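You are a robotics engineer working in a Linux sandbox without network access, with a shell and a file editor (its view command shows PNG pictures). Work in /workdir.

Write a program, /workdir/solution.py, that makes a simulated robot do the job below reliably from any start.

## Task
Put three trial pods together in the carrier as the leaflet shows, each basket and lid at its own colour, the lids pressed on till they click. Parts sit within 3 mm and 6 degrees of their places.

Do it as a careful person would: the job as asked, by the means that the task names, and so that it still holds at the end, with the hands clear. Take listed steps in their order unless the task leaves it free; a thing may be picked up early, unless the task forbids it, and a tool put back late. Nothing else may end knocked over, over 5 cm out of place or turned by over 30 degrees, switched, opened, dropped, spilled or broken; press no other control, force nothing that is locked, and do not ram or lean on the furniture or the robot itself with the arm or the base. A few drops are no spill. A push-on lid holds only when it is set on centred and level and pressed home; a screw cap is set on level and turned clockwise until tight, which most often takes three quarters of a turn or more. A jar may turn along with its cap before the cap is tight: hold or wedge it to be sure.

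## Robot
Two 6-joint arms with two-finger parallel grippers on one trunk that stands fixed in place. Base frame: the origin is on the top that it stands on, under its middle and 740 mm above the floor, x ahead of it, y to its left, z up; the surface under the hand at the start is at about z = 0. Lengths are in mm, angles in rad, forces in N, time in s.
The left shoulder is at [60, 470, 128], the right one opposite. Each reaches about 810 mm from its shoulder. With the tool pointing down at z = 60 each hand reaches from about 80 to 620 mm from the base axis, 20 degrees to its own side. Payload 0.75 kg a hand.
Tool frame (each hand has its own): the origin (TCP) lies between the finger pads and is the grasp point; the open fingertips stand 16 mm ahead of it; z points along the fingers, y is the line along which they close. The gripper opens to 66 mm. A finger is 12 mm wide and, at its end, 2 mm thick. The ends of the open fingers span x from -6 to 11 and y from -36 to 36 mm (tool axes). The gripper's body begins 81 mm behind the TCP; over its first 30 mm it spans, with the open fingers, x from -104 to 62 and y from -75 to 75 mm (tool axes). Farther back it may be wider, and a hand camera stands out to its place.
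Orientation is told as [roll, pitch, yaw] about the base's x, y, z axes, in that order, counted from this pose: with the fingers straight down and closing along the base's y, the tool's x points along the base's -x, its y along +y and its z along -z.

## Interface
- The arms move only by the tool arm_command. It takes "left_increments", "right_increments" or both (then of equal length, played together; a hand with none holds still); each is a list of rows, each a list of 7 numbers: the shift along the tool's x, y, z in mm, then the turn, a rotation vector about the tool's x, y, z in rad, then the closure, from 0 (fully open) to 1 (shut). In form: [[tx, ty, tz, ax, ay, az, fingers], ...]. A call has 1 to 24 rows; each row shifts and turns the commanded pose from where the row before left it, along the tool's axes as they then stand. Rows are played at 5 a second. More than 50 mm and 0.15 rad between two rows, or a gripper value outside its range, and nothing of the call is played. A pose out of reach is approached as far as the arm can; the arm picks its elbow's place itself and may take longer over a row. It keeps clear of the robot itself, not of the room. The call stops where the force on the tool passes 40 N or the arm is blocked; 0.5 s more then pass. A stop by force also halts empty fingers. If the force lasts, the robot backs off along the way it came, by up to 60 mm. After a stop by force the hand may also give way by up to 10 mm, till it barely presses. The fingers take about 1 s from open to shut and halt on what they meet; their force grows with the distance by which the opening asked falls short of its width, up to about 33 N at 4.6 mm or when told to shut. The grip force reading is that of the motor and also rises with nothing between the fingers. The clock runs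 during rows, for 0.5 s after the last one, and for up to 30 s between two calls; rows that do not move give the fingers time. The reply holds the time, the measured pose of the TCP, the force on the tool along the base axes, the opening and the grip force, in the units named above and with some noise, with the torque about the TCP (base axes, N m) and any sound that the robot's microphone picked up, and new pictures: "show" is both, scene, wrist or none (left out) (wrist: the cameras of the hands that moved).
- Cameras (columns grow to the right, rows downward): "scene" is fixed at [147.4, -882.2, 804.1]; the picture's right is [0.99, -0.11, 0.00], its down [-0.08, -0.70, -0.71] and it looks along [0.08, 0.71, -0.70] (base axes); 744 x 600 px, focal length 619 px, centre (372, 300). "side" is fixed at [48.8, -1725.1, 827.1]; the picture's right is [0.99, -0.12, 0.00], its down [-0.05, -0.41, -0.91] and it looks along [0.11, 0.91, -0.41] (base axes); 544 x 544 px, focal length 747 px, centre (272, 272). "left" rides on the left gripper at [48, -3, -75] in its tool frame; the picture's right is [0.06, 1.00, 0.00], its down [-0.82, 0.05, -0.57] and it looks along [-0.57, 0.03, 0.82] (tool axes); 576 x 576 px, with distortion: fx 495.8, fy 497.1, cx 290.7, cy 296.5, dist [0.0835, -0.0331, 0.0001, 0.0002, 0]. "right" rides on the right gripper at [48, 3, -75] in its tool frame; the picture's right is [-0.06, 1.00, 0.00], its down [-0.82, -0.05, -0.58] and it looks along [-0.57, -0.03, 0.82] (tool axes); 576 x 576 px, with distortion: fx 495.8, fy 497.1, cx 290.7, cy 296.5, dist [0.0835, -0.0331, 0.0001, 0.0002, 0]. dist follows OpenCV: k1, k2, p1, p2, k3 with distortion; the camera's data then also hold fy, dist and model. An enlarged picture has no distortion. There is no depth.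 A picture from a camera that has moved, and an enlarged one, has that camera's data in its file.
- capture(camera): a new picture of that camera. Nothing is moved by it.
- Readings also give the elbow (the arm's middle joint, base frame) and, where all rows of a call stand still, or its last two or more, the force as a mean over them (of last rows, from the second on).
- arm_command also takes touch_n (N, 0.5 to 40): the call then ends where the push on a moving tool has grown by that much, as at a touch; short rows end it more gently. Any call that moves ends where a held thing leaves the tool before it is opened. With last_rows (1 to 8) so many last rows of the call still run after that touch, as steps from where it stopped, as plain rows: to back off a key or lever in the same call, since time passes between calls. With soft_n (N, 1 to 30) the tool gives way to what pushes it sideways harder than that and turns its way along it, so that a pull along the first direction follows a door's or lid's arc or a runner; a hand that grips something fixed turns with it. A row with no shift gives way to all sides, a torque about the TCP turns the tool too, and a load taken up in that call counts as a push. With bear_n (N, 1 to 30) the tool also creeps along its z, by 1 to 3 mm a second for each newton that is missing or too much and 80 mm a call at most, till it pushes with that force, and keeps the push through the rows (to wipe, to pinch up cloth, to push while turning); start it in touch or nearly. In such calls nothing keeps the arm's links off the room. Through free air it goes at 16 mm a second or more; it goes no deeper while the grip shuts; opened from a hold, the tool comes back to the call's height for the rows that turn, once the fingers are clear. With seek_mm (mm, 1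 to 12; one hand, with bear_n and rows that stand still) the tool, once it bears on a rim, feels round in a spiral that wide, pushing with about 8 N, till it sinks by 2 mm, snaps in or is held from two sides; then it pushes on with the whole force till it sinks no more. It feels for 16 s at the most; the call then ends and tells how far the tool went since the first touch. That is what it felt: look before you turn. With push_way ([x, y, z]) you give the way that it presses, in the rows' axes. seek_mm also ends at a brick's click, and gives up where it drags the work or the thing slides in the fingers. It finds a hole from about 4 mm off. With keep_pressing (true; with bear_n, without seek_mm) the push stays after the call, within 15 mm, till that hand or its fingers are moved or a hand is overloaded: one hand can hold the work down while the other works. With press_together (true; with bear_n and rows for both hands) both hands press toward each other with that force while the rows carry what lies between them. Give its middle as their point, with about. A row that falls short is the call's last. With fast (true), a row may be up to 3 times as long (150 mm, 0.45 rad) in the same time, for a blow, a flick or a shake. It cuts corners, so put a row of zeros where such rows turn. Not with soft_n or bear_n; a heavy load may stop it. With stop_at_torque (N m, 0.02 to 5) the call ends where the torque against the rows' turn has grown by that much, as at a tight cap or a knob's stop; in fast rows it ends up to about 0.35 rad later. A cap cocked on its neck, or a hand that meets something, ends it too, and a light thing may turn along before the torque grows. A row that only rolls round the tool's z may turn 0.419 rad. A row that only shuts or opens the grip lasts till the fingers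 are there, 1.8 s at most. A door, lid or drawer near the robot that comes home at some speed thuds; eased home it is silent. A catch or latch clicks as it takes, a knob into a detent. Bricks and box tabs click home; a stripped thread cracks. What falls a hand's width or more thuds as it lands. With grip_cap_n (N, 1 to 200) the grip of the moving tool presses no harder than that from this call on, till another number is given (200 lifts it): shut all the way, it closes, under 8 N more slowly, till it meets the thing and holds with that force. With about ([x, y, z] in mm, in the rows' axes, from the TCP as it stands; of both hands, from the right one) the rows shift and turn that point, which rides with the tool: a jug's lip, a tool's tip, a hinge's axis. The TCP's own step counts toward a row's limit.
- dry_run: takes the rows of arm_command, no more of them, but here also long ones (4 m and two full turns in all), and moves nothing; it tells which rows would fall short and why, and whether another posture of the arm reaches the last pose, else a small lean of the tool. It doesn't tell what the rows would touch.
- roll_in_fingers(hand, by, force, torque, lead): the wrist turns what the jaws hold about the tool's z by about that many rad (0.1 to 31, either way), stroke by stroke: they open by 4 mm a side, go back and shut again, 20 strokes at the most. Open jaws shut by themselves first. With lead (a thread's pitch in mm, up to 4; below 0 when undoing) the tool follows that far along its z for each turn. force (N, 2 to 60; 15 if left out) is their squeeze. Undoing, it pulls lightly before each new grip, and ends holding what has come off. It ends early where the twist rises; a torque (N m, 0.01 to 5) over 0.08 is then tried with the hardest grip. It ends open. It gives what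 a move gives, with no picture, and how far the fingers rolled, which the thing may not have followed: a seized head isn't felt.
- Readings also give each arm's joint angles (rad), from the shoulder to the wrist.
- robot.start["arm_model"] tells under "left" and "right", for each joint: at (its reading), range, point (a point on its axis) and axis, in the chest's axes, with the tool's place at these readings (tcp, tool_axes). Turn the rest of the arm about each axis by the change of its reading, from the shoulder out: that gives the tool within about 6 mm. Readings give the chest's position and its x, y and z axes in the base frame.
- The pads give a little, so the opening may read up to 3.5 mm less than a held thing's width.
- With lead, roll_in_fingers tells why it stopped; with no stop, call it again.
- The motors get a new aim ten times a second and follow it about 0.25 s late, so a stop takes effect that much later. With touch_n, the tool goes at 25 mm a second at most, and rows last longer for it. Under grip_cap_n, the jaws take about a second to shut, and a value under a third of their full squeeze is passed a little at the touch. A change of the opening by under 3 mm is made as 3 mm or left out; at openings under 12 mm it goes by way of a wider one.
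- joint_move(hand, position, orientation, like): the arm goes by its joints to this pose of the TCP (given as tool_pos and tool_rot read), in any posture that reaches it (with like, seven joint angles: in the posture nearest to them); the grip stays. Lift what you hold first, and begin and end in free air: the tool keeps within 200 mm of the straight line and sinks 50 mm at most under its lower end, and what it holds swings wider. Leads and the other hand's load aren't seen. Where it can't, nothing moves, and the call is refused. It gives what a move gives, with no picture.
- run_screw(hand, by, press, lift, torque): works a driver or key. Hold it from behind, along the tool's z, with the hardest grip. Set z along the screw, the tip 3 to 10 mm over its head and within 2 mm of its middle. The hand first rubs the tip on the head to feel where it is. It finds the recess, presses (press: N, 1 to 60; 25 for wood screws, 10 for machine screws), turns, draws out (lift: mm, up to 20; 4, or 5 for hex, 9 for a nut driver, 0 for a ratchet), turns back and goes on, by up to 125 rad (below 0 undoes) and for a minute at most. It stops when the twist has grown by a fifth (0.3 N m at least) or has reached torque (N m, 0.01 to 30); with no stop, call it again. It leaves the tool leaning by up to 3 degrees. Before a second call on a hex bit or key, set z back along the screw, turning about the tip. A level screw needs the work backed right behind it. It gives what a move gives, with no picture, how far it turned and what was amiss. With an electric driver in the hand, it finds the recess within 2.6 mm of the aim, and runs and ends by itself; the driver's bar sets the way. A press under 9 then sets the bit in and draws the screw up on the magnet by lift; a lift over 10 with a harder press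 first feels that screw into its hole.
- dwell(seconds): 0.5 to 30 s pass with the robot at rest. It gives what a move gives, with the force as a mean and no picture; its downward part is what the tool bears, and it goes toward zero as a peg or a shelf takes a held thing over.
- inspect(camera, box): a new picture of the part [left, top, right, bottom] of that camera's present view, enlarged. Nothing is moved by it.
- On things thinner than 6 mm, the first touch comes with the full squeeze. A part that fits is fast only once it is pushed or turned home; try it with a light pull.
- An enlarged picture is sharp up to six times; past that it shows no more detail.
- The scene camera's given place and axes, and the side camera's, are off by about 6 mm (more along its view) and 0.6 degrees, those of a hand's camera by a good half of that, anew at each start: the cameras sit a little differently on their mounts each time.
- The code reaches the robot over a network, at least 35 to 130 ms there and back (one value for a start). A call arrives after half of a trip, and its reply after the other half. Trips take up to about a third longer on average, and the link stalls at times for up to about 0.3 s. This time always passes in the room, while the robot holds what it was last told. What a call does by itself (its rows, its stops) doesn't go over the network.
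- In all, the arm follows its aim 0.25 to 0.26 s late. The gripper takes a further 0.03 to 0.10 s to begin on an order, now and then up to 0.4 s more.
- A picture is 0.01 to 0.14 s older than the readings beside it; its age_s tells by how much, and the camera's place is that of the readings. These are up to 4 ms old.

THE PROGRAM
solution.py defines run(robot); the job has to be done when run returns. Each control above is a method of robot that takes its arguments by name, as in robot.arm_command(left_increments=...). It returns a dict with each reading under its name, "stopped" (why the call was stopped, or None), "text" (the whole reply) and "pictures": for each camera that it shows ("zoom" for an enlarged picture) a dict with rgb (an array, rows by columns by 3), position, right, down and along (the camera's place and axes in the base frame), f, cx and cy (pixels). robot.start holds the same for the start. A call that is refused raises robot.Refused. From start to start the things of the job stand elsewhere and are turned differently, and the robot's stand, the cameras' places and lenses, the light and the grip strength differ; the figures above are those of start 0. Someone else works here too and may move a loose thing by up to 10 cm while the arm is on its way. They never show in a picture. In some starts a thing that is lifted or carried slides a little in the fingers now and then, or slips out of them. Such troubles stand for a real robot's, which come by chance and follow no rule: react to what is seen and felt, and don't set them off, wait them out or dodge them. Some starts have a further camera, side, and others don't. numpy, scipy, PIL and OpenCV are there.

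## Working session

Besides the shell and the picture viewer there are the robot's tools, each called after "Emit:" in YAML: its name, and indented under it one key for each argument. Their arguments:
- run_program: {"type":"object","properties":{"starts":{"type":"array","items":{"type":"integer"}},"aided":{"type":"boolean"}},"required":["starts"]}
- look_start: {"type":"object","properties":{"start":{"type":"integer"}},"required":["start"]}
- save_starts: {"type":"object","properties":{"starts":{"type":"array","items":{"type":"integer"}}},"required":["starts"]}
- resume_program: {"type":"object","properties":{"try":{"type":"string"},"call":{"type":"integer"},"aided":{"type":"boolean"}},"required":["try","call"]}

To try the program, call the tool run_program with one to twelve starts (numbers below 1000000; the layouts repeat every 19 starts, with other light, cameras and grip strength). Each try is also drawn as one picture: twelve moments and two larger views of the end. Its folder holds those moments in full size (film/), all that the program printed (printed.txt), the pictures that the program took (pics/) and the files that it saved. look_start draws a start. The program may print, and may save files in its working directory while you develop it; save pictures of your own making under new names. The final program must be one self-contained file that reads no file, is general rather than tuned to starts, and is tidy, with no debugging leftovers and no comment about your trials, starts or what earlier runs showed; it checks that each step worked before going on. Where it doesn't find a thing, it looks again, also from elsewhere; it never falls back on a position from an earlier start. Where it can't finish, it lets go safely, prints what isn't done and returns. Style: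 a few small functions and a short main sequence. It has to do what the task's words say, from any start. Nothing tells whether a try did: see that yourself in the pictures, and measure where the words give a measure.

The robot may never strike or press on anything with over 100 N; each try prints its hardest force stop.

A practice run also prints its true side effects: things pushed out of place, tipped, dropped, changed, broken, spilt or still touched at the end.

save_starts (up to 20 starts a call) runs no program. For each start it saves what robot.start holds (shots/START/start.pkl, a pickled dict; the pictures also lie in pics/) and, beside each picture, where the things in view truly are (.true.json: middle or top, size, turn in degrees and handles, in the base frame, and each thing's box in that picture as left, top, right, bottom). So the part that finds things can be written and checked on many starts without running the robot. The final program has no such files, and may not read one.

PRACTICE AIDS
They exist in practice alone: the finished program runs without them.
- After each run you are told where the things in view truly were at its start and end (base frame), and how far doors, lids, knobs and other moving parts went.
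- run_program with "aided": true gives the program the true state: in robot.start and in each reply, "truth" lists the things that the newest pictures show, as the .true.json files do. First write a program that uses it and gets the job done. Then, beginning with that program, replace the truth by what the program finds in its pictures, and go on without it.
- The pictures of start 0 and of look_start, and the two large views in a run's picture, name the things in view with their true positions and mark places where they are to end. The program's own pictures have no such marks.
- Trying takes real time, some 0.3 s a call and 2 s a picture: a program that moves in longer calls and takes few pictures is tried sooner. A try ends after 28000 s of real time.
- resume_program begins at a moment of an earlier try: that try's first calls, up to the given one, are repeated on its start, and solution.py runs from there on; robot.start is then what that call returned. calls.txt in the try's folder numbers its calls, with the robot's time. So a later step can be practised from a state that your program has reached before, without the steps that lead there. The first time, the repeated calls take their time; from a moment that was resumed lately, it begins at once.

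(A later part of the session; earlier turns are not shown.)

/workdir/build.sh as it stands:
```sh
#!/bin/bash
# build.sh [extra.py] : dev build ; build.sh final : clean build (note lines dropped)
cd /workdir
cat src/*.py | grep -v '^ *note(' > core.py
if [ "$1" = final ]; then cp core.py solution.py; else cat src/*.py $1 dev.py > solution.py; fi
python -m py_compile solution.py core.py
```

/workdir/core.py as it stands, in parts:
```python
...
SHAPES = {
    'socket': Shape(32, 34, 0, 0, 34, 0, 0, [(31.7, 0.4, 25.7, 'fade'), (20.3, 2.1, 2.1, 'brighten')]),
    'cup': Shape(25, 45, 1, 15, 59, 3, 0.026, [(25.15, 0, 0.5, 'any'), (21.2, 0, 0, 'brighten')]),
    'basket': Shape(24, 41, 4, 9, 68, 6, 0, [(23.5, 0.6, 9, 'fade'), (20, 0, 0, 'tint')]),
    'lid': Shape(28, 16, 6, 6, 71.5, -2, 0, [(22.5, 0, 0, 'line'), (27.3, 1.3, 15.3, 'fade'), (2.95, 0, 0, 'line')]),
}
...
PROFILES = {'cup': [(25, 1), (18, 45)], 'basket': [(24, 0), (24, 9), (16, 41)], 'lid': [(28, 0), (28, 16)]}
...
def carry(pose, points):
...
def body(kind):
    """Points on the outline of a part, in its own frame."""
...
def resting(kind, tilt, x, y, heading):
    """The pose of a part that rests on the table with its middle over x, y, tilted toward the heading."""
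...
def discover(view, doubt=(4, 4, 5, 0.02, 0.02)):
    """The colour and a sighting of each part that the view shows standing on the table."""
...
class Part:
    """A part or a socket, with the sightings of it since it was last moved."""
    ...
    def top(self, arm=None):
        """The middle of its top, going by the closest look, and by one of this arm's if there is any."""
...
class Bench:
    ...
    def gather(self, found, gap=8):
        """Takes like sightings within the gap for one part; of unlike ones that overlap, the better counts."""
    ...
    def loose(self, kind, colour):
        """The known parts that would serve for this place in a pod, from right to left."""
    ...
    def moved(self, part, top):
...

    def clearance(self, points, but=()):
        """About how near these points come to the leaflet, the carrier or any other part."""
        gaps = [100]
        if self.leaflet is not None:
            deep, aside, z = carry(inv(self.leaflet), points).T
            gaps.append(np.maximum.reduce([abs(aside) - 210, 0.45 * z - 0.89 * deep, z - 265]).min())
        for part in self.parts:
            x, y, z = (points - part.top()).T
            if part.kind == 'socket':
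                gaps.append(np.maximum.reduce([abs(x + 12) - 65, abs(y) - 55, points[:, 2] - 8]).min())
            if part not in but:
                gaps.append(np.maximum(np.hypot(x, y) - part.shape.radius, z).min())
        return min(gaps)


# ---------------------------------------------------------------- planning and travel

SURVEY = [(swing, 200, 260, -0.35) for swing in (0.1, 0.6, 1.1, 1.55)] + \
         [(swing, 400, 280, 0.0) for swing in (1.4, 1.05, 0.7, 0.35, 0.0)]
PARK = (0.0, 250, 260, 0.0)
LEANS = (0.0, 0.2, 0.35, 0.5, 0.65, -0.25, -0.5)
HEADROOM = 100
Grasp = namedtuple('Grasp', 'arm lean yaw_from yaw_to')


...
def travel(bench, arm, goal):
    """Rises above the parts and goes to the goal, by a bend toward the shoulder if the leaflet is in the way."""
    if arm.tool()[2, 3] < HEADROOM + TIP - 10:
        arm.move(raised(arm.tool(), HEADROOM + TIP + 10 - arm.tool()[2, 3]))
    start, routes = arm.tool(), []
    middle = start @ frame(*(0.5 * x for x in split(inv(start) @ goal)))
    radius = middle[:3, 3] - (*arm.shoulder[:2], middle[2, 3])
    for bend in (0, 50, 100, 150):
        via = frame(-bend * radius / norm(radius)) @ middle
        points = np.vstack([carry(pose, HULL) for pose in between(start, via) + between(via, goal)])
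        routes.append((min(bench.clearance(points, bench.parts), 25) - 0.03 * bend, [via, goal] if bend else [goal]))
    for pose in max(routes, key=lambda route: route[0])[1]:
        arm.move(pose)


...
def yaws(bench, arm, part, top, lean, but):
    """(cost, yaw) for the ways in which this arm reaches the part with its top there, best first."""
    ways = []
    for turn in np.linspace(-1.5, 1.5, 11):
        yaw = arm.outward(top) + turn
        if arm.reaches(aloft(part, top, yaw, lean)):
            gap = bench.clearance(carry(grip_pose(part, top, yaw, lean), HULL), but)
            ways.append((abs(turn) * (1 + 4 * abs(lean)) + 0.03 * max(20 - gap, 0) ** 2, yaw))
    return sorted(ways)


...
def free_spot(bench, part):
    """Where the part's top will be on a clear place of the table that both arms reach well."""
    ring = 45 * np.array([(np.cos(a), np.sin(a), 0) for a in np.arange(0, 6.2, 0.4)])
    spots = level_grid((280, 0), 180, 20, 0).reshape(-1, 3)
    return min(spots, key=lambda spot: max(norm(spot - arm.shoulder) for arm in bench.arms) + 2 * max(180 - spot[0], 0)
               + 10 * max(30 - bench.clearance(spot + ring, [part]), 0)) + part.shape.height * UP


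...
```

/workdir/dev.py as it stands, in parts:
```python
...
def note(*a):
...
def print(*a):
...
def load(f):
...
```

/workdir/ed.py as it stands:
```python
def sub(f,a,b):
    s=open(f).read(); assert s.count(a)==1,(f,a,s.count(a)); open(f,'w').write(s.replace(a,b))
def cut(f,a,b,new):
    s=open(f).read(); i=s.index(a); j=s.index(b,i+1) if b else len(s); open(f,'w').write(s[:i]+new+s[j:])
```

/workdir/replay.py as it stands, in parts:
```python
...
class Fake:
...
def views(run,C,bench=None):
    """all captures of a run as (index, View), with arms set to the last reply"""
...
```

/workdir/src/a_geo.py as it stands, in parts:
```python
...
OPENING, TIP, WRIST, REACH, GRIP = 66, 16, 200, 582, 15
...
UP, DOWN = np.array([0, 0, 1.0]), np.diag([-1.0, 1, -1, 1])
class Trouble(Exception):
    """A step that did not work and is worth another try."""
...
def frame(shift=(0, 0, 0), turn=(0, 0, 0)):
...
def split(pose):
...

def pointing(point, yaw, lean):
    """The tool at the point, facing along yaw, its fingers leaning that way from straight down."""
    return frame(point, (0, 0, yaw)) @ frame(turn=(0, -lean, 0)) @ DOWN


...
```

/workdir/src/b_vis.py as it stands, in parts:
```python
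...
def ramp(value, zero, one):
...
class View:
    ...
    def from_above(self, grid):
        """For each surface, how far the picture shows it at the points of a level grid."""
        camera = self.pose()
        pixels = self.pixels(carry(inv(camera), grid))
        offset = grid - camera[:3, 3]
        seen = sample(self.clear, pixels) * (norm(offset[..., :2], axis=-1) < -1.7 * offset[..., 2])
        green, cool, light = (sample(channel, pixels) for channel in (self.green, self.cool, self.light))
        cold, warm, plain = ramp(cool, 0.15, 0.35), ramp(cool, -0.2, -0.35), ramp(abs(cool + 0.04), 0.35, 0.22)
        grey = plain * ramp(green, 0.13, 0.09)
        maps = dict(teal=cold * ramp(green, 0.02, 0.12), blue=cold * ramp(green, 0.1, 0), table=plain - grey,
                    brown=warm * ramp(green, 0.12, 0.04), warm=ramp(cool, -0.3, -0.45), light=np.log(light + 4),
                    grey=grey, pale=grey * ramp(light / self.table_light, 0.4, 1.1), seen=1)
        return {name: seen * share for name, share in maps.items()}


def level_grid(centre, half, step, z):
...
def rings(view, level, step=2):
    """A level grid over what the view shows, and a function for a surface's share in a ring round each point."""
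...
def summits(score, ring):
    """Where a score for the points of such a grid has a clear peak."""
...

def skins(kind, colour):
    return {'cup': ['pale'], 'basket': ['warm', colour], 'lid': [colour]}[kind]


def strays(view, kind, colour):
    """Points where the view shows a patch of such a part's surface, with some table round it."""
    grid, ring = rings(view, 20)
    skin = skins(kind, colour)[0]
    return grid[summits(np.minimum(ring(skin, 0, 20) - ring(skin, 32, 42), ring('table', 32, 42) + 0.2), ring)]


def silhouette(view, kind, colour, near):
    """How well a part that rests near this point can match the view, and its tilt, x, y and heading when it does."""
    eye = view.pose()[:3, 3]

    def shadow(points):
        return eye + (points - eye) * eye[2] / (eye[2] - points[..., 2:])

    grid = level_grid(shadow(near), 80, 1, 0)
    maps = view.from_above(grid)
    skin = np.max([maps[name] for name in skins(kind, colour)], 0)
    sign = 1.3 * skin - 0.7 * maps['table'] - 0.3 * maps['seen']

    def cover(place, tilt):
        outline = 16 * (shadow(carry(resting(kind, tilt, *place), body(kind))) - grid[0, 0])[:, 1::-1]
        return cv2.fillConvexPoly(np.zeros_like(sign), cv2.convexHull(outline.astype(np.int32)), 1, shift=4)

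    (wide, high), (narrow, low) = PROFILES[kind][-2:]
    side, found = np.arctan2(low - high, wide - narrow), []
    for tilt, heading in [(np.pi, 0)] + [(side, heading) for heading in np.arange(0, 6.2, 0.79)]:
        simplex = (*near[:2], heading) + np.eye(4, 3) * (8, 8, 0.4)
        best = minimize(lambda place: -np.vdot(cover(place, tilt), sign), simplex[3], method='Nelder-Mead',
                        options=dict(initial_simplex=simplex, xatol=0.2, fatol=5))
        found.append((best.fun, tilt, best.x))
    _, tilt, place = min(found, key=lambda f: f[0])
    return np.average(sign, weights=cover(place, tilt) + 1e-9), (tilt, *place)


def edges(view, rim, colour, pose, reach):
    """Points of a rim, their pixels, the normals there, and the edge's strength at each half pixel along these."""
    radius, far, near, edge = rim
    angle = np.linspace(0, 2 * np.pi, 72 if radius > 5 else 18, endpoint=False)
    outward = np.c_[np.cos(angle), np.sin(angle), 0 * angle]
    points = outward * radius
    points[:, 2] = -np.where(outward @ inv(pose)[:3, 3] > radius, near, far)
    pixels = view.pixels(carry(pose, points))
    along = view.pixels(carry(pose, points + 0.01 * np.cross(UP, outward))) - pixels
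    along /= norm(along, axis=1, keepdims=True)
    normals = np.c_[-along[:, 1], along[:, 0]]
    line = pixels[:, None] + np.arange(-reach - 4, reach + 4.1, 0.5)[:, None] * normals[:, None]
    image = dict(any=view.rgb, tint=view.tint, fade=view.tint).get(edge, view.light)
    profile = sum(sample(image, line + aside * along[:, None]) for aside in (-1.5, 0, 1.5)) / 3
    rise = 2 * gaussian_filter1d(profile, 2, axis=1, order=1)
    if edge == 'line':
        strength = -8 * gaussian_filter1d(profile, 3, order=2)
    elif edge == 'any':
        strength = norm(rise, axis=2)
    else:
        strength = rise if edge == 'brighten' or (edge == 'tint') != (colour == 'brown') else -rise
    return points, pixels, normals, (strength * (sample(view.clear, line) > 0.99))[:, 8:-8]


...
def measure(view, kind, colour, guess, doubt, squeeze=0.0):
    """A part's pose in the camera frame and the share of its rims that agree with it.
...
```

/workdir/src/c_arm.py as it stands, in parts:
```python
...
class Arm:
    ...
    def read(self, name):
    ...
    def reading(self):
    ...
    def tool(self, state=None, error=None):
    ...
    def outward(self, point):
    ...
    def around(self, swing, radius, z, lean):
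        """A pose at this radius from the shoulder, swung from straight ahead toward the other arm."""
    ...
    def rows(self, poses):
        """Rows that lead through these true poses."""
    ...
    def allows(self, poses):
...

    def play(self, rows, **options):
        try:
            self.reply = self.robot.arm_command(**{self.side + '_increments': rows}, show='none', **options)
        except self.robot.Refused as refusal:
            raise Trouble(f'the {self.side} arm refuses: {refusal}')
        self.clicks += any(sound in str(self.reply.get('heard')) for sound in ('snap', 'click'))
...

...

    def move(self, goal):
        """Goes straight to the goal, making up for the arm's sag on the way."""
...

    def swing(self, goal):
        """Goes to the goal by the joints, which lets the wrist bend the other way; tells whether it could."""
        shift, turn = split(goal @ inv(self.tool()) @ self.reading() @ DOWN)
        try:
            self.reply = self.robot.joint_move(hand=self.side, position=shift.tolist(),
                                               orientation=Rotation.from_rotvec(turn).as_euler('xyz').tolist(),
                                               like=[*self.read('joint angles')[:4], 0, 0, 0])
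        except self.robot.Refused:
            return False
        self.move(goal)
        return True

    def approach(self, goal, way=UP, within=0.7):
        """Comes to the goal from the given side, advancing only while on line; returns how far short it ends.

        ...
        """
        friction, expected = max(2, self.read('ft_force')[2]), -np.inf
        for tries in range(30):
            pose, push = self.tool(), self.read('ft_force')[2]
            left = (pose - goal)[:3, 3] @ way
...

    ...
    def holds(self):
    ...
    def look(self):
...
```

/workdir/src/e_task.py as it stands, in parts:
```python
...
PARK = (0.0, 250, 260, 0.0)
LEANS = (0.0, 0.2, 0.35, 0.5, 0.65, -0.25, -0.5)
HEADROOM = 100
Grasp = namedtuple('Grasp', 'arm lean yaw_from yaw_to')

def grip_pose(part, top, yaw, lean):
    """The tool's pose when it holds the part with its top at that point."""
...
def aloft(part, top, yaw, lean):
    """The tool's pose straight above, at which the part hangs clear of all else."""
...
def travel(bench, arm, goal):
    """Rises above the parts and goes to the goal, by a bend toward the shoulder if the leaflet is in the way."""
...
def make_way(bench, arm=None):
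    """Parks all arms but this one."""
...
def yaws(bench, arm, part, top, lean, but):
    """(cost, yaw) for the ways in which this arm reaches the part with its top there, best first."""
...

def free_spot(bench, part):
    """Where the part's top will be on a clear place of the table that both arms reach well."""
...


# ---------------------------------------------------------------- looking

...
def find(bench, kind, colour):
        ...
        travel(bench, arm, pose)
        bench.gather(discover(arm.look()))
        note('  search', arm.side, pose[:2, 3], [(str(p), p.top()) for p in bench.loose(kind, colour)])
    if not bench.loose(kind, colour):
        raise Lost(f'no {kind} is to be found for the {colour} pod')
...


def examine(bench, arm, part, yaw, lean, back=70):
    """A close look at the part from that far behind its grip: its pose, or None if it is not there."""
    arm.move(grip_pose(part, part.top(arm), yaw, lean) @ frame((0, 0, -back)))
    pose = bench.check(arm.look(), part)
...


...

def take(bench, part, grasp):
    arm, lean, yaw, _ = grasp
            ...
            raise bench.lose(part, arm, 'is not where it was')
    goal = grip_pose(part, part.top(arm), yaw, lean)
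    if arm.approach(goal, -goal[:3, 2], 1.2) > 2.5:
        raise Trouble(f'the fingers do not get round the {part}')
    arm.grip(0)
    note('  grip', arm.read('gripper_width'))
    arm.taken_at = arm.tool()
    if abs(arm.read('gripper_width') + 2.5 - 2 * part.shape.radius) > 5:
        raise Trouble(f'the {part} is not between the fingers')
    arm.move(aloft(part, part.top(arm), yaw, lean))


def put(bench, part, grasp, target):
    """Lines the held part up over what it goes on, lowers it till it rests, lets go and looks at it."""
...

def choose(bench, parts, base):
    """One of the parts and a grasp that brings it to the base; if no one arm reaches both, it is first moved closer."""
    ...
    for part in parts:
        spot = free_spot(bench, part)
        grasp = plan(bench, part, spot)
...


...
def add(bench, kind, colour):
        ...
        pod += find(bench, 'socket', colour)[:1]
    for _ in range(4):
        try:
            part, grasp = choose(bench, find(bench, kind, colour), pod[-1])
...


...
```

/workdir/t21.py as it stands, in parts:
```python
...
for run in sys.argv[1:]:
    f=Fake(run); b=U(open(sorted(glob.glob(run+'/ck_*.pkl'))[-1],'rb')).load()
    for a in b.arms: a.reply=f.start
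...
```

```bash
cd /workdir && python - <<'E'
from ed import *
V='src/b_vis.py'
sub(V,"""brown=warm * ramp(green, 0.12, 0.04), warm=ramp(cool, -0.3, -0.45), light=np.log(light + 4),""",
"""brown=warm * ramp(green, 0.12, 0.04), tan=warm * ramp(green, 0.01, 0.05), light=np.log(light + 4),""")
cut(V,"def skins(kind, colour):","def edges(",'''def skins(kind, colour):
    """The surfaces of a part, the most telling one first."""
    return {'cup': ['pale'], 'basket': ['tan', 'brown', colour], 'lid': [colour]}[kind]


def patches(view, skin):
    """Points where the view shows a patch of this surface with some table round it."""
    grid, ring = rings(view, 20)
    return grid[summits(np.minimum(ring(skin, 0, 20) - ring(skin, 32, 42) / 2, ring('table', 32, 42) + 0.2), ring)]


def silhouette(view, kind, colour, near, clearance):
    """How well a part that has toppled near this point can match the view, and its pose when it does."""
    eye = view.pose()[:3, 3]

    def shadow(points):
        return eye + (points - eye) * eye[2] / (eye[2] - points[..., 2:])

    def cover(place, tilt):
        outline = 16 * (shadow(carry(resting(kind, tilt, *place), body(kind))) - grid[0, 0])[:, 1::-1]
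        return cv2.fillConvexPoly(np.zeros_like(sign), cv2.convexHull(outline.astype(np.int32)), 1, shift=4)

    grid = level_grid(shadow(near), 80, 1, 0)
    maps = view.from_above(grid)
    skin = np.max([maps[name] for name in skins(kind, colour)], 0)
    sign = (1.3 * skin - 0.7 * maps['table'] - 0.3 * maps['seen']) * (clearance(grid) > 0)
    (wide, high), (narrow, low) = PROFILES[kind][-2:]
    on_side, found = np.arctan2(low - high, wide - narrow), []
    for tilt, heading in [(np.pi, 0)] + [(on_side, heading) for heading in np.arange(0, 6.2, 0.79)]:
        simplex = (*near[:2], heading) + np.eye(4, 3) * (8, 8, 0.4)
        best = minimize(lambda place: -np.vdot(cover(place, tilt), sign), simplex[3], method='Nelder-Mead',
                        options=dict(initial_simplex=simplex, xatol=0.2, fatol=5))
        found.append((best.fun, tilt, best.x))
    _, tilt, place = min(found, key=lambda f: f[0])
    return np.average(sign, weights=cover(place, tilt) + 1e-9), resting(kind, tilt, *place)


''')
W='src/d_world.py'
cut(W,"    def clearance(self, points, but=()):",None,'''    def clearance(self, points, but=()):
        """About how far each point is from the leaflet, the carrier and any other part."""
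        gaps = [np.full(points.shape[:-1], 100)]
        if self.leaflet is not None:
            deep, aside, z = np.moveaxis(carry(inv(self.leaflet), points), -1, 0)
            gaps.append(np.maximum.reduce([abs(aside) - 210, 0.45 * z - 0.89 * deep, z - 265]))
        for part in self.parts:
            x, y, z = np.moveaxis(points - part.top(), -1, 0)
            if part.kind == 'socket':
                gaps.append(np.maximum.reduce([abs(x + 12) - 65, abs(y) - 55, points[..., 2] - 8]))
            if part not in but:
                gaps.append(np.maximum(np.hypot(x, y) - part.shape.radius, z))
        return np.min(gaps, 0)

    def toppled(self, view, part, near=None):
        """The part's pose if the view shows it on its side or upside down, near this point or anywhere; else None."""
        spots = patches(view, skins(part.kind, part.colour)[0]) if near is None else [near]
        found = [silhouette(view, part.kind, part.colour, spot, self.clearance)
                 for spot in spots if self.clearance(spot * (1, 1, 0)) > 0]
        quality, pose = max(found, key=lambda f: f[0], default=(0, None))
        note('  toppled', part, len(found), round(quality, 2), found and (carry(pose, (0, 0, -part.shape.height / 2)), round(np.degrees(np.arccos(pose[2, 2]))), round(np.degrees(np.arctan2(pose[1, 2], pose[0, 2])))))
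        return pose if quality > 0.55 else None

''')
T='src/e_task.py'
sub(T,"min(bench.clearance(points, bench.parts), 25)","min(bench.clearance(points, bench.parts).min(), 25)")
sub(T,"HULL), but)\n","HULL), but).min()\n")
sub(T,"bench.clearance(spot + ring, [part]), 0)","bench.clearance(spot + ring, [part]).min(), 0)")
E
./build.sh
cat > t20.py <<'E'
"""offline: fallen-part detection on the last 18 captures of scatter runs"""
import sys,time,pickle,glob
from replay import *
import core as C
class U(pickle.Unpickler):
    def persistent_load(s,n): return None if n in('START','SPY') else getattr(C,n)
for run in sys.argv[1:]:
    f=Fake(run); b=U(open(sorted(glob.glob(run+'/ck_*.pkl'))[-1],'rb')).load()
    for a in b.arms: a.reply=f.start
    V=list(views(run,C,b))[-18:]; T=[t for t in f.log[-1][2]['truth'] if 'leaf' not in t['name']]
    for v in V: b.gather(C.discover(v))
    res={i:[] for i in range(len(T))}; false=[]; tiles=[]; t0=time.time()
    for vi,v in enumerate(V):
        for kind,colour in [('cup',None)]+list(C.product(('basket','lid'),C.COLOURS)):
            if len(b.loose(kind,colour))>=(3 if kind=='cup' else 1): continue
            for p in C.patches(v,C.skins(kind,colour)[0]):
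                if b.clearance(p*(1,1,0))<=0: continue
                q,P=C.silhouette(v,kind,colour,p,b.clearance)
                x,y,_=C.carry(P,(0,0,-C.SHAPES[kind].height/2)); tilt=np.arccos(P[2,2]); h=np.arctan2(P[1,2],P[0,2])
                if q<0.5: continue
                d=[np.hypot(t['centre'][0]-x,t['centre'][1]-y) for t in T]; i=int(np.argmin(d)); t=T[i]
                if kind in t['name'] and (colour or '') in t['name'] and d[i]<25:
                    res[i].append(f"v{vi} q{q:.2f} t{np.degrees(tilt):.0f}"+(f" h{np.degrees(h)%360:.0f}" if tilt<3 else '')+f" d({x-t['centre'][0]:.0f},{y-t['centre'][1]:.0f})")
                else: false.append(f"v{vi} {colour} {kind} q{q:.2f} ~{t['name'][:9]}..{t['name'][-3:]} {d[i]:.0f}"+(f" at {x:.0f},{y:.0f}" if d[i]>25 else ''))
    print(run,round(time.time()-t0),[str(p) for p in b.parts if p.kind!='socket'])
    for i,t in enumerate(T):
        if t['tilt'] or res[i]: print('  ',t['name'],t['centre'][:2],'tilt',t['tilt'],'|',' | '.join(res[i]))
    print('   FALSE',false)
E
(python t20.py runs/024_start30[12] > tmp/o1 & python t20.py runs/024_start30[35] > tmp/o2; wait); cat tmp/o1 tmp/o2
```

```text
runs/024_start301 11 ['brown basket', 'brown lid', 'empty cup']
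   empty pod cup [26.0, 208.0] tilt 81 | v4 q0.65 t81 h84 d(0,2) | v12 q0.65 t180 d(3,-5)
   teal filter basket [443.0, -251.0] tilt 180 | v1 q0.76 t76 h212 d(5,-0) | v6 q0.74 t180 d(3,1) | v7 q0.75 t180 d(3,0)
   empty pod cup [469.0, 198.0] tilt 0 | v5 q0.52 t81 h57 d(3,3)
   empty pod cup [307.0, 117.0] tilt 81 | v5 q0.74 t81 h205 d(2,-0) | v14 q0.64 t81 h205 d(3,-1) | v15 q0.71 t81 h203 d(2,1)
   blue filter basket [232.0, -268.0] tilt 76 | v1 q0.81 t76 h42 d(3,-0) | v2 q0.81 t76 h41 d(4,1) | v13 q0.67 t76 h31 d(4,0)
   teal pod lid [395.0, -227.0] tilt 180 | v1 q0.88 t180 d(4,0) | v6 q0.71 t180 d(3,1) | v7 q0.56 t180 d(2,1) | v14 q0.84 t180 d(4,0)
   blue pod lid [152.0, -117.0] tilt 180 | v2 q0.92 t180 d(4,0) | v3 q0.92 t180 d(4,1) | v13 q0.87 t180 d(4,-1)
   FALSE ['v1 blue basket q0.60 ~teal filt..ket 13', 'v3 None cup q0.77 ~blue pod ..lid 308 at -74,-327', 'v3 None cup q0.77 ~blue pod ..lid 308 at -74,-327', 'v5 None cup q0.74 ~empty pod..cup 172 at 634,149', 'v5 None cup q0.73 ~empty pod..cup 171 at 633,148', 'v6 None cup q0.73 ~empty pod..cup 193 at 660,171', 'v6 blue basket q0.51 ~teal filt..ket 1', 'v7 None cup q0.87 ~brown fil..ket 385 at 831,-340', 'v7 None cup q0.87 ~brown fil..ket 384 at 831,-335', 'v7 None cup q0.87 ~brown fil..ket 392 at 834,-369', 'v7 blue basket q0.52 ~teal filt..ket 6', 'v8 None cup q0.90 ~brown fil..ket 504 at 812,-648', 'v8 None cup q0.95 ~brown fil..ket 384 at 831,-325', 'v8 None cup q0.95 ~brown fil..ket 384 at 832,-323', 'v8 None cup q0.94 ~brown fil..ket 496 at 834,-611', 'v8 None cup q0.95 ~brown fil..ket 460 at 834,-551', 'v8 None cup q0.95 ~brown fil..ket 448 at 834,-528', 'v8 None cup q0.93 ~brown fil..ket 421 at 834,-469', 'v12 None cup q0.69 ~empty pod..cup 140 at -79,300', 'v12 None cup q0.77 ~empty pod..cup 218 at -72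,14', 'v14 blue basket q0.59 ~brown fil..ket 17', 'v14 teal basket q0.59 ~brown fil..ket 17', 'v16 None cup q0.88 ~empty pod..cup 403 at 827,383', 'v16 None cup q0.79 ~empty pod..cup 363 at 830,235', 'v16 None cup q0.88 ~empty pod..cup 406 at 830,384', 'v17 None cup q0.96 ~empty pod..cup 566 at 804,653', 'v17 None cup q1.00 ~empty pod..cup 399 at 825,377', 'v17 None cup q1.00 ~empty pod..cup 422 at 827,421', 'v17 None cup q1.00 ~empty pod..cup 466 at 828,494', 'v17 None cup q1.00 ~empty pod..cup 526 at 828,582']
runs/024_start302 9 ['empty cup', 'blue lid', 'brown basket', 'blue basket']
   empty pod cup [316.0, 124.0] tilt 81 | v5 q0.75 t81 h354 d(-1,1) | v14 q0.80 t81 h354 d(-2,-3) | v15 q0.68 t81 h352 d(-3,-5)
   teal filter basket [387.0, -368.0] tilt 180 | v0 q0.72 t180 d(1,2) | v1 q0.70 t180 d(2,3)
   empty pod cup [172.0, 340.0] tilt 81 | v4 q0.53 t81 h247 d(-3,-0) | v4 q0.53 t81 h247 d(-3,-0) | v9 q0.63 t81 h342 d(-9,-2) | v10 q0.74 t81 h244 d(-2,0) | v11 q0.76 t81 h244 d(-3,0) | v12 q0.70 t81 h244 d(-2,0)
   teal pod lid [97.0, -238.0] tilt 180 | v1 q0.55 t180 d(0,2) | v2 q0.73 t180 d(-1,2) | v13 q0.76 t180 d(0,-1)
   brown pod lid [171.0, -23.0] tilt 90 | v2 q0.63 t180 d(2,20) | v3 q0.70 t180 d(7,19) | v4 q0.52 t90 h81 d(-1,2) | v5 q0.58 t90 h250 d(0,1) | v13 q0.73 t90 h250 d(-1,1) | v14 q0.61 t90 h69 d(1,-1)
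   FALSE ['v2 teal basket q0.86 ~brown pod..lid 12', 'v3 teal basket q0.86 ~brown pod..lid 9', 'v5 None cup q0.80 ~empty pod..cup 199 at 565,195', 'v6 None cup q0.98 ~empty pod..cup 294 at 664,175', 'v8 None cup q0.59 ~teal filt..ket 425 at 750,-589', 'v8 None cup q0.72 ~teal filt..ket 435 at 738,-625', 'v8 None cup q0.58 ~teal filt..ket 353 at 734,-434', 'v14 None cup q0.64 ~blue filt..ket 152 at 558,-263', 'v16 None cup q0.68 ~empty pod..cup 378 at 740,233', 'v17 None cup q0.67 ~empty pod..cup 445 at 741,395', 'v17 None cup q0.67 ~empty pod..cup 467 at 742,432', 'v17 None cup q0.56 ~empty pod..cup 568 at 714,601', 'v17 None cup q0.65 ~empty pod..cup 424 at 742,353', 'v17 None cup q0.56 ~empty pod..cup 572 at 717,603']
runs/024_start303 11 ['blue basket']
   empty pod cup [352.0, -106.0] tilt 81 | v1 q0.71 t81 h11 d(10,1) | v2 q0.69 t81 h13 d(11,0) | v5 q0.89 t81 h10 d(11,-1) | v6 q0.89 t81 h12 d(10,-1) | v14 q0.63 t81 h12 d(10,-2)
   teal filter basket [326.0, -281.0] tilt 180 | v1 q0.75 t180 d(9,-1) | v13 q0.69 t180 d(8,-0) | v14 q0.67 t180 d(9,-2)
   empty pod cup [413.0, 193.0] tilt 81 | v5 q0.84 t81 h321 d(10,-1) | v10 q0.58 t81 h322 d(20,-11) | v15 q0.83 t81 h322 d(9,-3) | v16 q0.71 t81 h322 d(10,-3)
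   brown filter basket [359.0, -390.0] tilt 180 | v0 q0.88 t180 d(10,-2) | v1 q0.86 t180 d(9,-2)
   empty pod cup [277.0, 175.0] tilt 81 | v4 q0.86 t81 h331 d(10,-2) | v5 q0.58 t81 h335 d(9,-1) | v10 q0.51 t81 h330 d(7,-7) | v11 q0.67 t81 h339 d(9,-2)
   teal pod lid [84.0, -282.0] tilt 180 | v1 q0.57 t180 d(10,-2) | v2 q0.86 t180 d(9,-1) | v3 q0.65 t180 d(8,-1) | v13 q0.75 t180 d(8,0)
   brown pod lid [107.0, 76.0] tilt 180 | v4 q0.82 t180 d(9,1) | v12 q0.64 t90 h279 d(4,11) | v13 q0.70 t180 d(8,-1)
   blue pod lid [80.0, -126.0] tilt 90 | v3 q0.89 t90 h85 d(9,-1) | v13 q0.84 t90 h267 d(9,-0)
   FALSE ['v0 teal basket q0.88 ~brown fil..ket 10', 'v1 brown basket q0.51 ~teal filt..ket 9', 'v1 teal basket q0.86 ~brown fil..ket 9', 'v5 None cup q0.88 ~empty pod..cup 105 at 506,144', 'v5 None cup q0.91 ~empty pod..cup 208 at 620,181', 'v7 None cup q1.00 ~brown fil..ket 326 at 684,-386', 'v7 None cup q1.00 ~brown fil..ket 326 at 685,-373', 'v8 None cup q1.00 ~brown fil..ket 390 at 686,-603', 'v8 None cup q1.00 ~brown fil..ket 367 at 687,-555', 'v8 None cup q1.00 ~brown fil..ket 348 at 687,-507', 'v8 None cup q1.00 ~brown fil..ket 332 at 687,-442', 'v9 None cup q0.60 ~empty pod..cup 415 at 190,581', 'v13 brown basket q0.53 ~blue filt..ket 55 at 136,-404', 'v13 brown basket q0.53 ~teal filt..ket 12', 'v13 teal basket q0.85 ~teal pod ..lid 20', 'v14 brown basket q0.52 ~teal filt..ket 15', 'v16 None cup q0.98 ~empty pod..cup 277 at 687,234', 'v16 None cup q1.00 ~empty pod..cup 325 at 690,362', 'v17 None cup q0.95 ~empty pod..cup 467 at 676,578', 'v17 None cup q1.00 ~empty pod..cup 327 at 690,366', 'v17 None cup q1.00 ~empty pod..cup 413 at 690,499']
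runs/024_start305 11 ['empty cup', 'brown basket']
   empty pod cup [309.0, 83.0] tilt 81 | v5 q0.78 t81 h280 d(1,-2) | v14 q0.87 t81 h282 d(1,-4) | v15 q0.68 t81 h279 d(1,-9)
   teal filter basket [350.0, -347.0] tilt 180 | v1 q0.73 t180 d(-2,-1) | v13 q0.84 t76 h352 d(-15,6) | v14 q0.79 t76 h33 d(-13,2)
   empty pod cup [377.0, 229.0] tilt 0 | v5 q0.57 t81 h72 d(2,3)
   empty pod cup [75.0, 118.0] tilt 81 | v4 q0.62 t81 h314 d(0,-2) | v12 q0.76 t81 h316 d(1,-2)
   blue filter basket [157.0, -335.0] tilt 180 | v0 q0.61 t180 d(-3,-1) | v1 q0.84 t180 d(-2,-2) | v2 q0.84 t180 d(-2,-2) | v3 q0.85 t180 d(-3,-1) | v13 q0.79 t180 d(-2,-4)
   teal pod lid [176.0, -109.0] tilt 180 | v2 q0.87 t180 d(-0,-1) | v3 q0.87 t180 d(-1,-2) | v13 q0.57 t180 d(-1,-1)
   brown pod lid [124.0, 147.0] tilt 180 | v4 q0.74 t180 d(-0,-3) | v11 q0.81 t180 d(-1,-3)
   blue pod lid [108.0, -118.0] tilt 180 | v3 q0.93 t180 d(-1,-2) | v13 q0.91 t180 d(-1,-2)
   FALSE ['v1 teal basket q0.53 ~blue filt..ket 3', 'v3 teal basket q0.56 ~blue filt..ket 3', 'v5 None cup q0.86 ~empty pod..cup 184 at 555,183', 'v6 None cup q0.87 ~empty pod..cup 304 at 674,166', 'v7 None cup q0.92 ~teal filt..ket 373 at 722,-371', 'v7 None cup q0.93 ~teal filt..ket 374 at 723,-377', 'v8 None cup q1.00 ~teal filt..ket 456 at 721,-612', 'v8 None cup q1.00 ~teal filt..ket 445 at 722,-592', 'v8 None cup q0.99 ~teal filt..ket 416 at 723,-531', 'v9 None cup q0.73 ~empty pod..cup 403 at 189,586', 'v9 None cup q0.73 ~empty pod..cup 404 at 189,586', 'v13 blue basket q0.73 ~teal filt..ket 17', 'v13 teal basket q0.51 ~blue filt..ket 4', 'v13 brown lid q0.66 ~teal filt..ket 31 at 320,-354', 'v14 blue basket q0.63 ~teal filt..ket 14', 'v14 brown lid q0.63 ~brown fil..ket 39 at 312,-358', 'v14 brown lid q0.72 ~brown fil..ket 37 at 309,-356',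 'v16 None cup q0.87 ~empty pod..cup 353 at 721,309', 'v16 None cup q0.93 ~empty pod..cup 371 at 723,364', 'v17 None cup q0.89 ~empty pod..cup 483 at 706,582', 'v17 None cup q1.00 ~empty pod..cup 373 at 723,369']
```

```bash
cd /workdir && python - <<'E'
from ed import *
V='src/b_vis.py'
sub(V,"['tan', 'brown', colour]","['tan', colour]")
sub(V,"ring(skin, 32, 42) / 2","ring(skin, 32, 42)")
sub(V,"""    return np.average(sign, weights=cover(place, tilt) + 1e-9), resting(kind, tilt, *place)
""","""    inside = cover(place, tilt) + 1e-9
    border = maximum_filter(inside, 21) - inside
    return np.average(sign, weights=inside) - np.average(sign > 0.3, weights=border), resting(kind, tilt, *place)
""")
E
./build.sh
(python t20.py runs/024_start30[12] > tmp/o1 & python t20.py runs/024_start30[35] > tmp/o2; wait); cat tmp/o1 tmp/o2
```

```text
runs/024_start301 9 ['brown basket', 'brown lid', 'empty cup']
   empty pod cup [26.0, 208.0] tilt 81 | v4 q0.64 t81 h84 d(0,2) | v12 q0.62 t180 d(3,-5)
   teal filter basket [443.0, -251.0] tilt 180 | v1 q0.60 t76 h208 d(4,0) | v6 q0.59 t180 d(3,1)
   empty pod cup [307.0, 117.0] tilt 81 | v5 q0.72 t81 h205 d(2,-0) | v14 q0.63 t81 h205 d(3,-1) | v15 q0.72 t81 h202 d(2,1)
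   blue filter basket [232.0, -268.0] tilt 76 | v1 q0.79 t76 h42 d(3,-0) | v2 q0.79 t76 h41 d(4,1) | v13 q0.56 t76 h30 d(4,1)
   teal pod lid [395.0, -227.0] tilt 180 | v1 q0.80 t180 d(4,0) | v6 q0.64 t180 d(4,1) | v7 q0.52 t180 d(2,1) | v14 q0.76 t180 d(4,0)
   blue pod lid [152.0, -117.0] tilt 180 | v2 q0.92 t180 d(4,0) | v3 q0.92 t180 d(4,1) | v13 q0.87 t180 d(4,-1)
   FALSE ['v1 blue basket q0.57 ~teal filt..ket 6', 'v3 None cup q0.50 ~blue pod ..lid 308 at -73,-328', 'v5 None cup q0.59 ~empty pod..cup 174 at 636,150', 'v6 blue basket q0.51 ~teal filt..ket 1', 'v7 blue basket q0.52 ~teal filt..ket 3', 'v12 None cup q0.55 ~empty pod..cup 218 at -72,14']
runs/024_start302 8 ['empty cup', 'blue lid', 'brown basket', 'blue basket']
   empty pod cup [316.0, 124.0] tilt 81 | v5 q0.71 t81 h354 d(-1,1) | v14 q0.77 t81 h354 d(-2,-3) | v15 q0.67 t81 h352 d(-3,-5)
   teal filter basket [387.0, -368.0] tilt 180 | v0 q0.72 t180 d(1,2) | v1 q0.70 t180 d(2,3)
   empty pod cup [172.0, 340.0] tilt 81 | v4 q0.53 t81 h247 d(-3,-0) | v4 q0.53 t81 h247 d(-3,-0) | v9 q0.60 t81 h342 d(-9,-2) | v10 q0.74 t81 h244 d(-2,0) | v11 q0.76 t81 h244 d(-3,0) | v12 q0.70 t81 h244 d(-2,0)
   teal pod lid [97.0, -238.0] tilt 180 | v1 q0.55 t180 d(0,2) | v2 q0.73 t180 d(-1,2) | v13 q0.76 t180 d(0,-1)
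   brown pod lid [171.0, -23.0] tilt 90 | v2 q0.63 t180 d(2,21) | v3 q0.70 t180 d(6,18) | v4 q0.52 t90 h81 d(-1,2) | v5 q0.58 t90 h250 d(0,1) | v13 q0.73 t90 h250 d(-1,1) | v14 q0.61 t90 h69 d(1,-1)
   FALSE []
runs/024_start303 12 ['blue basket']
   empty pod cup [352.0, -106.0] tilt 81 | v1 q0.70 t81 h11 d(10,1) | v2 q0.69 t81 h13 d(11,0) | v5 q0.89 t81 h10 d(11,-1) | v6 q0.88 t81 h12 d(10,-1) | v14 q0.63 t81 h12 d(10,-2)
   teal filter basket [326.0, -281.0] tilt 180 | v1 q0.75 t180 d(9,-1) | v13 q0.69 t180 d(8,-0) | v14 q0.67 t180 d(9,-2)
   empty pod cup [413.0, 193.0] tilt 81 | v5 q0.84 t81 h321 d(10,-1) | v10 q0.56 t81 h322 d(20,-11) | v15 q0.83 t81 h322 d(9,-3) | v16 q0.71 t81 h322 d(10,-3)
   brown filter basket [359.0, -390.0] tilt 180 | v0 q0.88 t180 d(9,-2) | v1 q0.86 t180 d(9,-2)
   empty pod cup [277.0, 175.0] tilt 81 | v4 q0.85 t81 h331 d(10,-2) | v5 q0.58 t81 h336 d(9,-1) | v10 q0.51 t81 h330 d(7,-7) | v11 q0.67 t81 h339 d(9,-2)
   teal pod lid [84.0, -282.0] tilt 180 | v1 q0.57 t180 d(8,-1) | v2 q0.86 t180 d(9,-2) | v3 q0.65 t180 d(8,-1) | v13 q0.75 t180 d(8,0)
   brown pod lid [107.0, 76.0] tilt 180 | v4 q0.82 t180 d(9,1) | v12 q0.64 t90 h98 d(4,11) | v13 q0.70 t180 d(8,-1)
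   blue pod lid [80.0, -126.0] tilt 90 | v3 q0.89 t90 h85 d(9,-1) | v13 q0.84 t90 h267 d(9,-0)
   FALSE ['v0 teal basket q0.68 ~brown fil..ket 10', 'v1 brown basket q0.51 ~teal filt..ket 9', 'v1 teal basket q0.67 ~brown fil..ket 9', 'v13 brown basket q0.51 ~blue filt..ket 55 at 136,-404', 'v13 teal basket q0.77 ~teal pod ..lid 16']Traceback (most recent call last):
  File "/workdir/t20.py", line 18, in <module>
    q,P=C.silhouette(v,kind,colour,p,b.clearance)
        ~~~~~~~~~~~~^^^^^^^^^^^^^^^^^^^^^^^^^^^^^
  File "/workdir/core.py", line 261, in silhouette
    return np.average(sign, weights=inside) - np.average(sign > 0.3, weights=border), resting(kind, tilt, *place)
                                              ~~~~~~~~~~^^^^^^^^^^^^^^^^^^^^^^^^^^^^
    raise ZeroDivisionError(
        "Weights sum to zero, can't be normalized")
ZeroDivisionError: Weights sum to zero, can't be normalized
```

```bash
cd /workdir && python - <<'E'
from ed import *
V='src/b_vis.py'
sub(V,"""    inside = cover(place, tilt) + 1e-9
    border = maximum_filter(inside, 21) - inside
    return np.average(sign, weights=inside) - np.average(sign > 0.3, weights=border), resting(kind, tilt, *place)
""","""    inside = cover(place, tilt)
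    spill = np.vdot(maximum_filter(inside, 21) - inside, sign > 0.3)
    return (np.vdot(inside, sign) - spill) / max(inside.sum(), 900), resting(kind, tilt, *place)
""")
A='src/c_arm.py'
cut(A,"    def swing(self, goal):","    def approach(",'''    def swing(self, goal):
        """Goes to the goal by the joints, which lets the wrist bend the other way."""
        shift, turn = split(goal @ inv(self.tool()) @ self.reading() @ DOWN)
        self.order(self.robot.joint_move, hand=self.side, position=shift.tolist(),
                   orientation=Rotation.from_rotvec(turn).as_euler('xyz').tolist(),
                   like=[*self.read('joint angles')[:4], 0, 0, 0])
        note('   swung', self.side, np.round(self.read('joint angles'), 2).tolist(), split(inv(goal) @ self.tool())[0], np.degrees(split(inv(goal) @ self.tool())[1]))
        self.move(goal)

''')
cut(A,"    def play(self, rows, **options):","    def move(self, goal):",'''    def order(self, control, **arguments):
        try:
            self.reply = control(**arguments)
        except self.robot.Refused as refusal:
            raise Trouble(f'the {self.side} arm refuses: {refusal}')
        self.clicks += any(sound in str(self.reply.get('heard')) for sound in ('snap', 'click'))

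    def play(self, rows, **options):
        self.order(self.robot.arm_command, **{self.side + '_increments': rows}, show='none', **options)

    def step(self, poses):
        self.play(self.rows(poses) + [[0] * 6 + [self.closure]] * 3)
        if self.reply['stopped']:
            raise Trouble(f"the {self.side} arm stopped: {self.reply['stopped']}")

''')
sub(A,"max(2, self.read('ft_force')[2]), -np.inf","max(2, way @ self.read('ft_force')), -np.inf")
sub(A,"self.tool(), self.read('ft_force')[2]","self.tool(), way @ self.read('ft_force')")
G='src/a_geo.py'
sub(G,"def pointing(point",'''def behind(pose, by):
    return pose @ frame((0, 0, -by))


def pointing(point''')
T='src/e_task.py'
sub(T,"arm.move(grip_pose(part, part.top(arm), yaw, lean) @ frame((0, 0, -back)))","arm.move(behind(grip_pose(part, part.top(arm), yaw, lean), back))")
cut(T,"def free_spot(","# ---------------------------------------------------------------- looking",'''def free_spot(bench, part, arms):
    """Where the part's top will be on a clear place of the table that these arms reach well."""
    ring = 45 * np.array([(np.cos(a), np.sin(a), 0) for a in np.arange(0, 6.2, 0.4)])
    spots = level_grid((280, 0), 180, 20, 0).reshape(-1, 3)
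    costs = np.max([norm(spots - arm.shoulder, axis=1) for arm in arms], 0) + 2 * np.maximum(180 - spots[:, 0], 0)
    costs += 10 * np.maximum(30 - bench.clearance(spots[:, None] + ring, [part]).min(1), 0)
    return spots[costs.argmin()] + part.shape.height * UP


''')
sub(T,"spot = free_spot(bench, part)","spot = free_spot(bench, part, bench.arms)")
sub(T,"""    goal = grip_pose(part, part.top(arm), yaw, lean)
    if arm.approach(goal, -goal[:3, 2], 1.2) > 2.5:
        raise Trouble(f'the fingers do not get round the {part}')
    arm.grip(0)
    note('  grip', arm.read('gripper_width'))
    arm.taken_at = arm.tool()
    if abs(arm.read('gripper_width') + 2.5 - 2 * part.shape.radius) > 5:
        raise Trouble(f'the {part} is not between the fingers')
    arm.move(aloft""","""    seize(arm, part, grip_pose(part, part.top(arm), yaw, lean))
    arm.move(aloft""")
sub(T,"def take(bench, part, grasp):",'''def seize(arm, part, goal):
    """Slides the open fingers round the part and shuts them."""
    if arm.approach(goal, -goal[:3, 2], 1.2) > 2.5:
        raise Trouble(f'the fingers do not get round the {part}')
    arm.grip(0)
    note('  grip', arm.read('gripper_width'))
    arm.taken_at = arm.tool()
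    if not arm.holds() or arm.read('gripper_width') > 2 * part.shape.radius + 2.5:
        raise Trouble(f'the {part} is not between the fingers')


def take(bench, part, grasp):''')
sub(T,"def choose(bench, parts, base):",'''# ---------------------------------------------------------------- parts that have fallen over

def fallen_top(part, pose):
    """Where the top of a standing part would be that is gripped at the same spot as this fallen one."""
    if pose[2, 2] < -0.9:
        return pose[:3, 3] + (part.shape.grip + part.shape.bite + 2.5) * UP
    return carry(pose, (0, 0, -0.45 * part.shape.height)) + part.shape.grip * UP


def across(pose, yaw):
    """The nearest yaw at which the fingers close across the axis of a part in this pose."""
    return yaw if pose[2, 2] < -0.9 else yaw + np.arctan(np.tan(np.arctan2(pose[1, 2], pose[0, 2]) - yaw))


def reach_for(bench, part, pose):
    """The handiest (arm, yaw, lean) to pick up a fallen part so that its top stays free for the other hand."""
    top, options = fallen_top(part, pose), []
    for arm, lean in product(bench.arms, LEANS):
        options += [(cost + 3 * abs(lean), arm, across(pose, yaw), lean) for cost, yaw in yaws(bench, arm, part, top, lean, [])
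                    if abs(across(pose, yaw) - yaw) < 0.16 and pointing(top, yaw, lean)[:3, 2] @ pose[:3, 2] > -0.3]
    for _, arm, yaw, lean in sorted(options, key=lambda option: option[0]):
        make_way(bench, arm)
        if arm.allows([aloft(part, top, yaw, lean), grip_pose(part, top, yaw, lean)]):
            note('reach', part, top, arm.side, 'lean', lean, 'turn', round(yaw - arm.outward(top), 2), round(_, 1))
            return arm, yaw, lean


def pick_up(bench, part, pose):
    """Picks up a fallen part if closer looks confirm it; returns the arm and the part's pose in its hand, or None."""
    for back in (110, 50):
        way = reach_for(bench, part, pose)
        if way is None:
            return None
        arm, yaw, lean = way
        travel(bench, arm, aloft(part, fallen_top(part, pose), yaw, lean))
        arm.move(behind(grip_pose(part, fallen_top(part, pose), yaw, lean), back))
        view = arm.look()
        bench.gather(discover(view))
        pose = bench.toppled(view, part, fallen_top(part, pose))
        if pose is None:
            return None
    seize(arm, part, grip_pose(part, fallen_top(part, pose), across(pose, yaw), lean))
    arm.move(aloft(part, fallen_top(part, pose), yaw, lean))
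    return arm, inv(arm.taken_at) @ pose


def hand_over(part, giver, taker, held):
    """Shows the top of the held part to the other hand, which takes it just as it would from the table."""
    offer, goal = (pointing(MEETING, -np.sign(arm.shoulder[1]) * np.arccos(-held[2, 2]) / 2, np.pi / 2) for arm in (giver, taker))
    offer = min((offer @ frame(turn=(0, 0, roll)) for roll in (-np.pi / 2, np.pi / 2)), key=lambda pose: (pose @ held)[:3, 2] @ goal[:3, 2])
    giver.swing(offer)
    if not giver.holds():
        raise Trouble(f'the {part} has slipped out of the hand')
    grip = grip_pose(part, np.zeros(3), 0, 0)
    goal = frame((giver.tool() @ held - goal @ inv(grip))[:3, 3]) @ goal
    taker.swing(behind(goal, 90))
    for back in (90, 60, 30):
        taker.move(behind(goal, back))
        view = taker.look()
        pose, quality = max((measure(view, part.kind, part.colour, inv(view.pose()) @ goal @ inv(grip), doubt)
                             for doubt in ((2, 2, 2, 0.04, 0.04), (6, 6, 6, 0.15, 0.15))), key=lambda found: found[1])
        note('  offered', back, split(inv(goal) @ view.pose() @ pose @ grip)[0], np.degrees(split(inv(goal) @ view.pose() @ pose @ grip)[1]), round(quality, 2))
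        if quality < 0.35:
            raise Trouble(f'the top of the {part} is not seen in the other hand')
        goal = view.pose() @ pose @ grip
    seize(taker, part, goal)
    giver.grip(OPENING)


def stand_up(bench, part, pose):
    """Stands a fallen part on a clear place of the table, passing it from hand to hand to turn it over."""
    picked = pick_up(bench, part, pose)
    if picked is None:
        return
    giver, held = picked
    taker, = set(bench.arms) - {giver}
    print(f'The {part} has fallen over; standing it up')
    travel(bench, giver, giver.around(*PARK))
    try:
        hand_over(part, giver, taker, held)
    finally:
        for arm in (giver, taker):
            arm.move(behind(arm.tool(), 50))
        for arm in (giver, taker):
            arm.swing(arm.around(*PARK))
    spot = free_spot(bench, part, [taker])
    bench.parts.append(part)
    bench.moved(part, spot)
    put(bench, part, Grasp(taker, 0, 0, yaws(bench, taker, part, spot, 0, [part])[0][1]), spot)


def choose(bench, parts, base):''')
sub(T,"HEADROOM = 100\n","HEADROOM, MEETING = 100, (280, 0, 260)\n")
sub(T,"""        bench.gather(discover(arm.look()))
        note('  search', arm.side, pose[:2, 3], [(str(p), p.top()) for p in bench.loose(kind, colour)])
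""","""        view, missing = arm.look(), Part(kind, None if kind == 'cup' else colour)
        bench.gather(discover(view))
        note('  search', arm.side, pose[:2, 3], [(str(p), p.top()) for p in bench.loose(kind, colour)])
        if len(bench.loose(kind, colour)) < wanted and kind != 'socket' and (pose := bench.toppled(view, missing)) is not None:
            stand_up(bench, missing, pose)
""")
E
cat > x_res.py <<'E'
import glob as _glob
def pick_resume(robot):
    t=robot.start['clock']
    return {k:v for k,v in RES.items()}
E
cat runs/022_start213/notes.txt | sed -n 1,200p | grep -n -i -E "ck|##|search|plan" | cut -c1-160 | sed -n 1,60p; tail -2 runs/024_start301/calls.txt
```

```text
1:  42 survey [('blue basket', [128.0, -242.0]), ('empty cup', [288.0, 230.0]), ('empty cup', [340.0, -55.0]), ('empty cup', [179.0, 160.0]), ('teal basket', [3
2:  42 ck cup blue dry 0
3:  45 plan empty cup [340.2 -54.7  45. ] -> [ 262.5 -140.1   59. ] right lean 0.0 turns [-0.9  0. ] cost 0.9 dry 2
4:  50   look blue socket 90 (([ 262.2, -140.3,   34. ]), (35.2), ([-1.3, -1.9]), (0.76))
17:  88 ck cup brown dry 2
18:  92 plan empty cup [178.9 159.6  45. ] -> [262.6 -49.8  59. ] left lean 0.2 turns [0. 0.] cost 0.6 dry 2
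19:  99   look brown socket 90 (([262.9, -49.4,  34. ]), (35.2), ([-0.8,  0.1]), (0.76))
32: 135 ck cup teal dry 4
33: 137 plan empty cup [287.6 230.   45. ] -> [262.3  41.1  59. ] left lean 0.0 turns [0. 0.] cost 0.0 dry 2
34: 140   look teal socket 90 (([261.8,  41.5,  34. ]), (33.3), ([-2.9,  2.2]), (0.69))
47: 175 ck basket blue dry 6
48: 180 plan blue basket [ 128.  -241.3   41. ] -> [ 262.3 -139.6   68. ] right lean 0.0 turns [0. 0.] cost 0.0 dry 2
53: 192 ## the right arm stopped: stopped in row 7 (right hand): the held thing left the tool; the commanded pose is now the measured one; trying again
54: 195 plan blue basket [ 127.7 -241.5   41. ] -> [ 262.1 -139.6   68. ] right lean 0.0 turns [0. 0.] cost 0.0 dry 2
56: 198 ## the blue basket is not where it was; trying again
57: 200   search right [ 150.4 -291.8] []
58: 202   search right [  63.9 -270. ] []
59: 205   search right [ 224.8 -357.1] []
60: 208   search right [127.7 -75.8] []
61: 210   search right [ 258.7 -123. ] []
62: 213   search right [ 258.7 -450. ] []
63: 218   search left [127.7  75.8] []
64: 224   search right [ 365.6 -212.3] []
65: 229   search left [258.7 123. ] []
66: 234   search right [ 435.4 -332.8] []
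67: 236   search right [ 459.7 -470. ] []
68: 240   search left [365.6 212.3] []
69: 243   search left [ 63.9 270. ] []
70: 245   search left [150.4 291.8] []
71: 247   search left [224.8 357.1] []
72: 250   search left [435.4 332.8] []
73: 253   search left [258.7 450. ] []
74: 256   search left [459.7 470. ] []
75: 256 ## Not done: no basket is to be found for the blue pod
76: 256 ck basket brown dry 10
77: 259 plan brown basket [ 366.2 -409.5   41. ] -> [261.7 -49.8  68. ] right lean 0.0 turns [0. 0.] cost 0.0 dry 2
83: 277 ## the right arm stopped: stopped in row 7 (right hand): the held thing left the tool; the commanded pose is now the measured one; trying again
84: 280 plan brown basket [ 365.8 -409.3   41. ] -> [262.1 -49.9  68. ] right lean 0.0 turns [0. 0.] cost 0.0 dry 2
86: 283 ## the brown basket is not where it was; trying again
87: 286   search right [ 258.7 -450. ] []
88: 289   search right [ 435.4 -332.8] []
89: 291   search right [ 459.7 -470. ] []
90: 294   search right [ 224.8 -357.1] []
91: 297   search right [ 365.6 -212.3] []
92: 300   search right [ 150.4 -291.8] []
93: 302   search right [  63.9 -270. ] []
94: 305   search right [ 258.7 -123. ] []
95: 307   search right [127.7 -75.8] []
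96: 314   search left [127.7  75.8] []
97: 316   search left [258.7 123. ] []
98: 318   search left [365.6 212.3] []
99: 320   search left [435.4 332.8] []
100: 323   search left [150.4 291.8] []
101: 325   search left [ 63.9 270. ] []
102: 328   search left [224.8 357.1] []
103: 330   search left [258.7 450. ] []
104: 333   search left [459.7 470. ] []
105: 333 ## Not done: no basket is to be found for the brown pod
106: 333 ck basket teal dry 14
107: 336 plan teal basket [ 307.2 -257.    41. ] -> [262.   40.5  68. ] right lean 0.2 turns [0. 0.] cost 0.6 dry 2
309 448.0 s capture
310 450.4 s arm_command
```

```bash
cd /workdir && python - <<'E'
from ed import *
sub('src/e_task.py',"    for _ in range(4):\n        try:","    for _ in range(8):\n        try:")
E
sed -i 's/LIMIT=9/LIMIT=30/' dev.py
echo "RESUME='/workdir/runs/022_start213/ck_175.pkl'" > x_res.py; ./build.sh x_res.py; sed -n 190,195p runs/022_start213/calls.txt
```

```text
190 262.1 s arm_command
191 264.4 s arm_command
192 266.5 s arm_command
193 268.0 s arm_command
194 268.2 s dry_run
195 268.3 s dry_run
```

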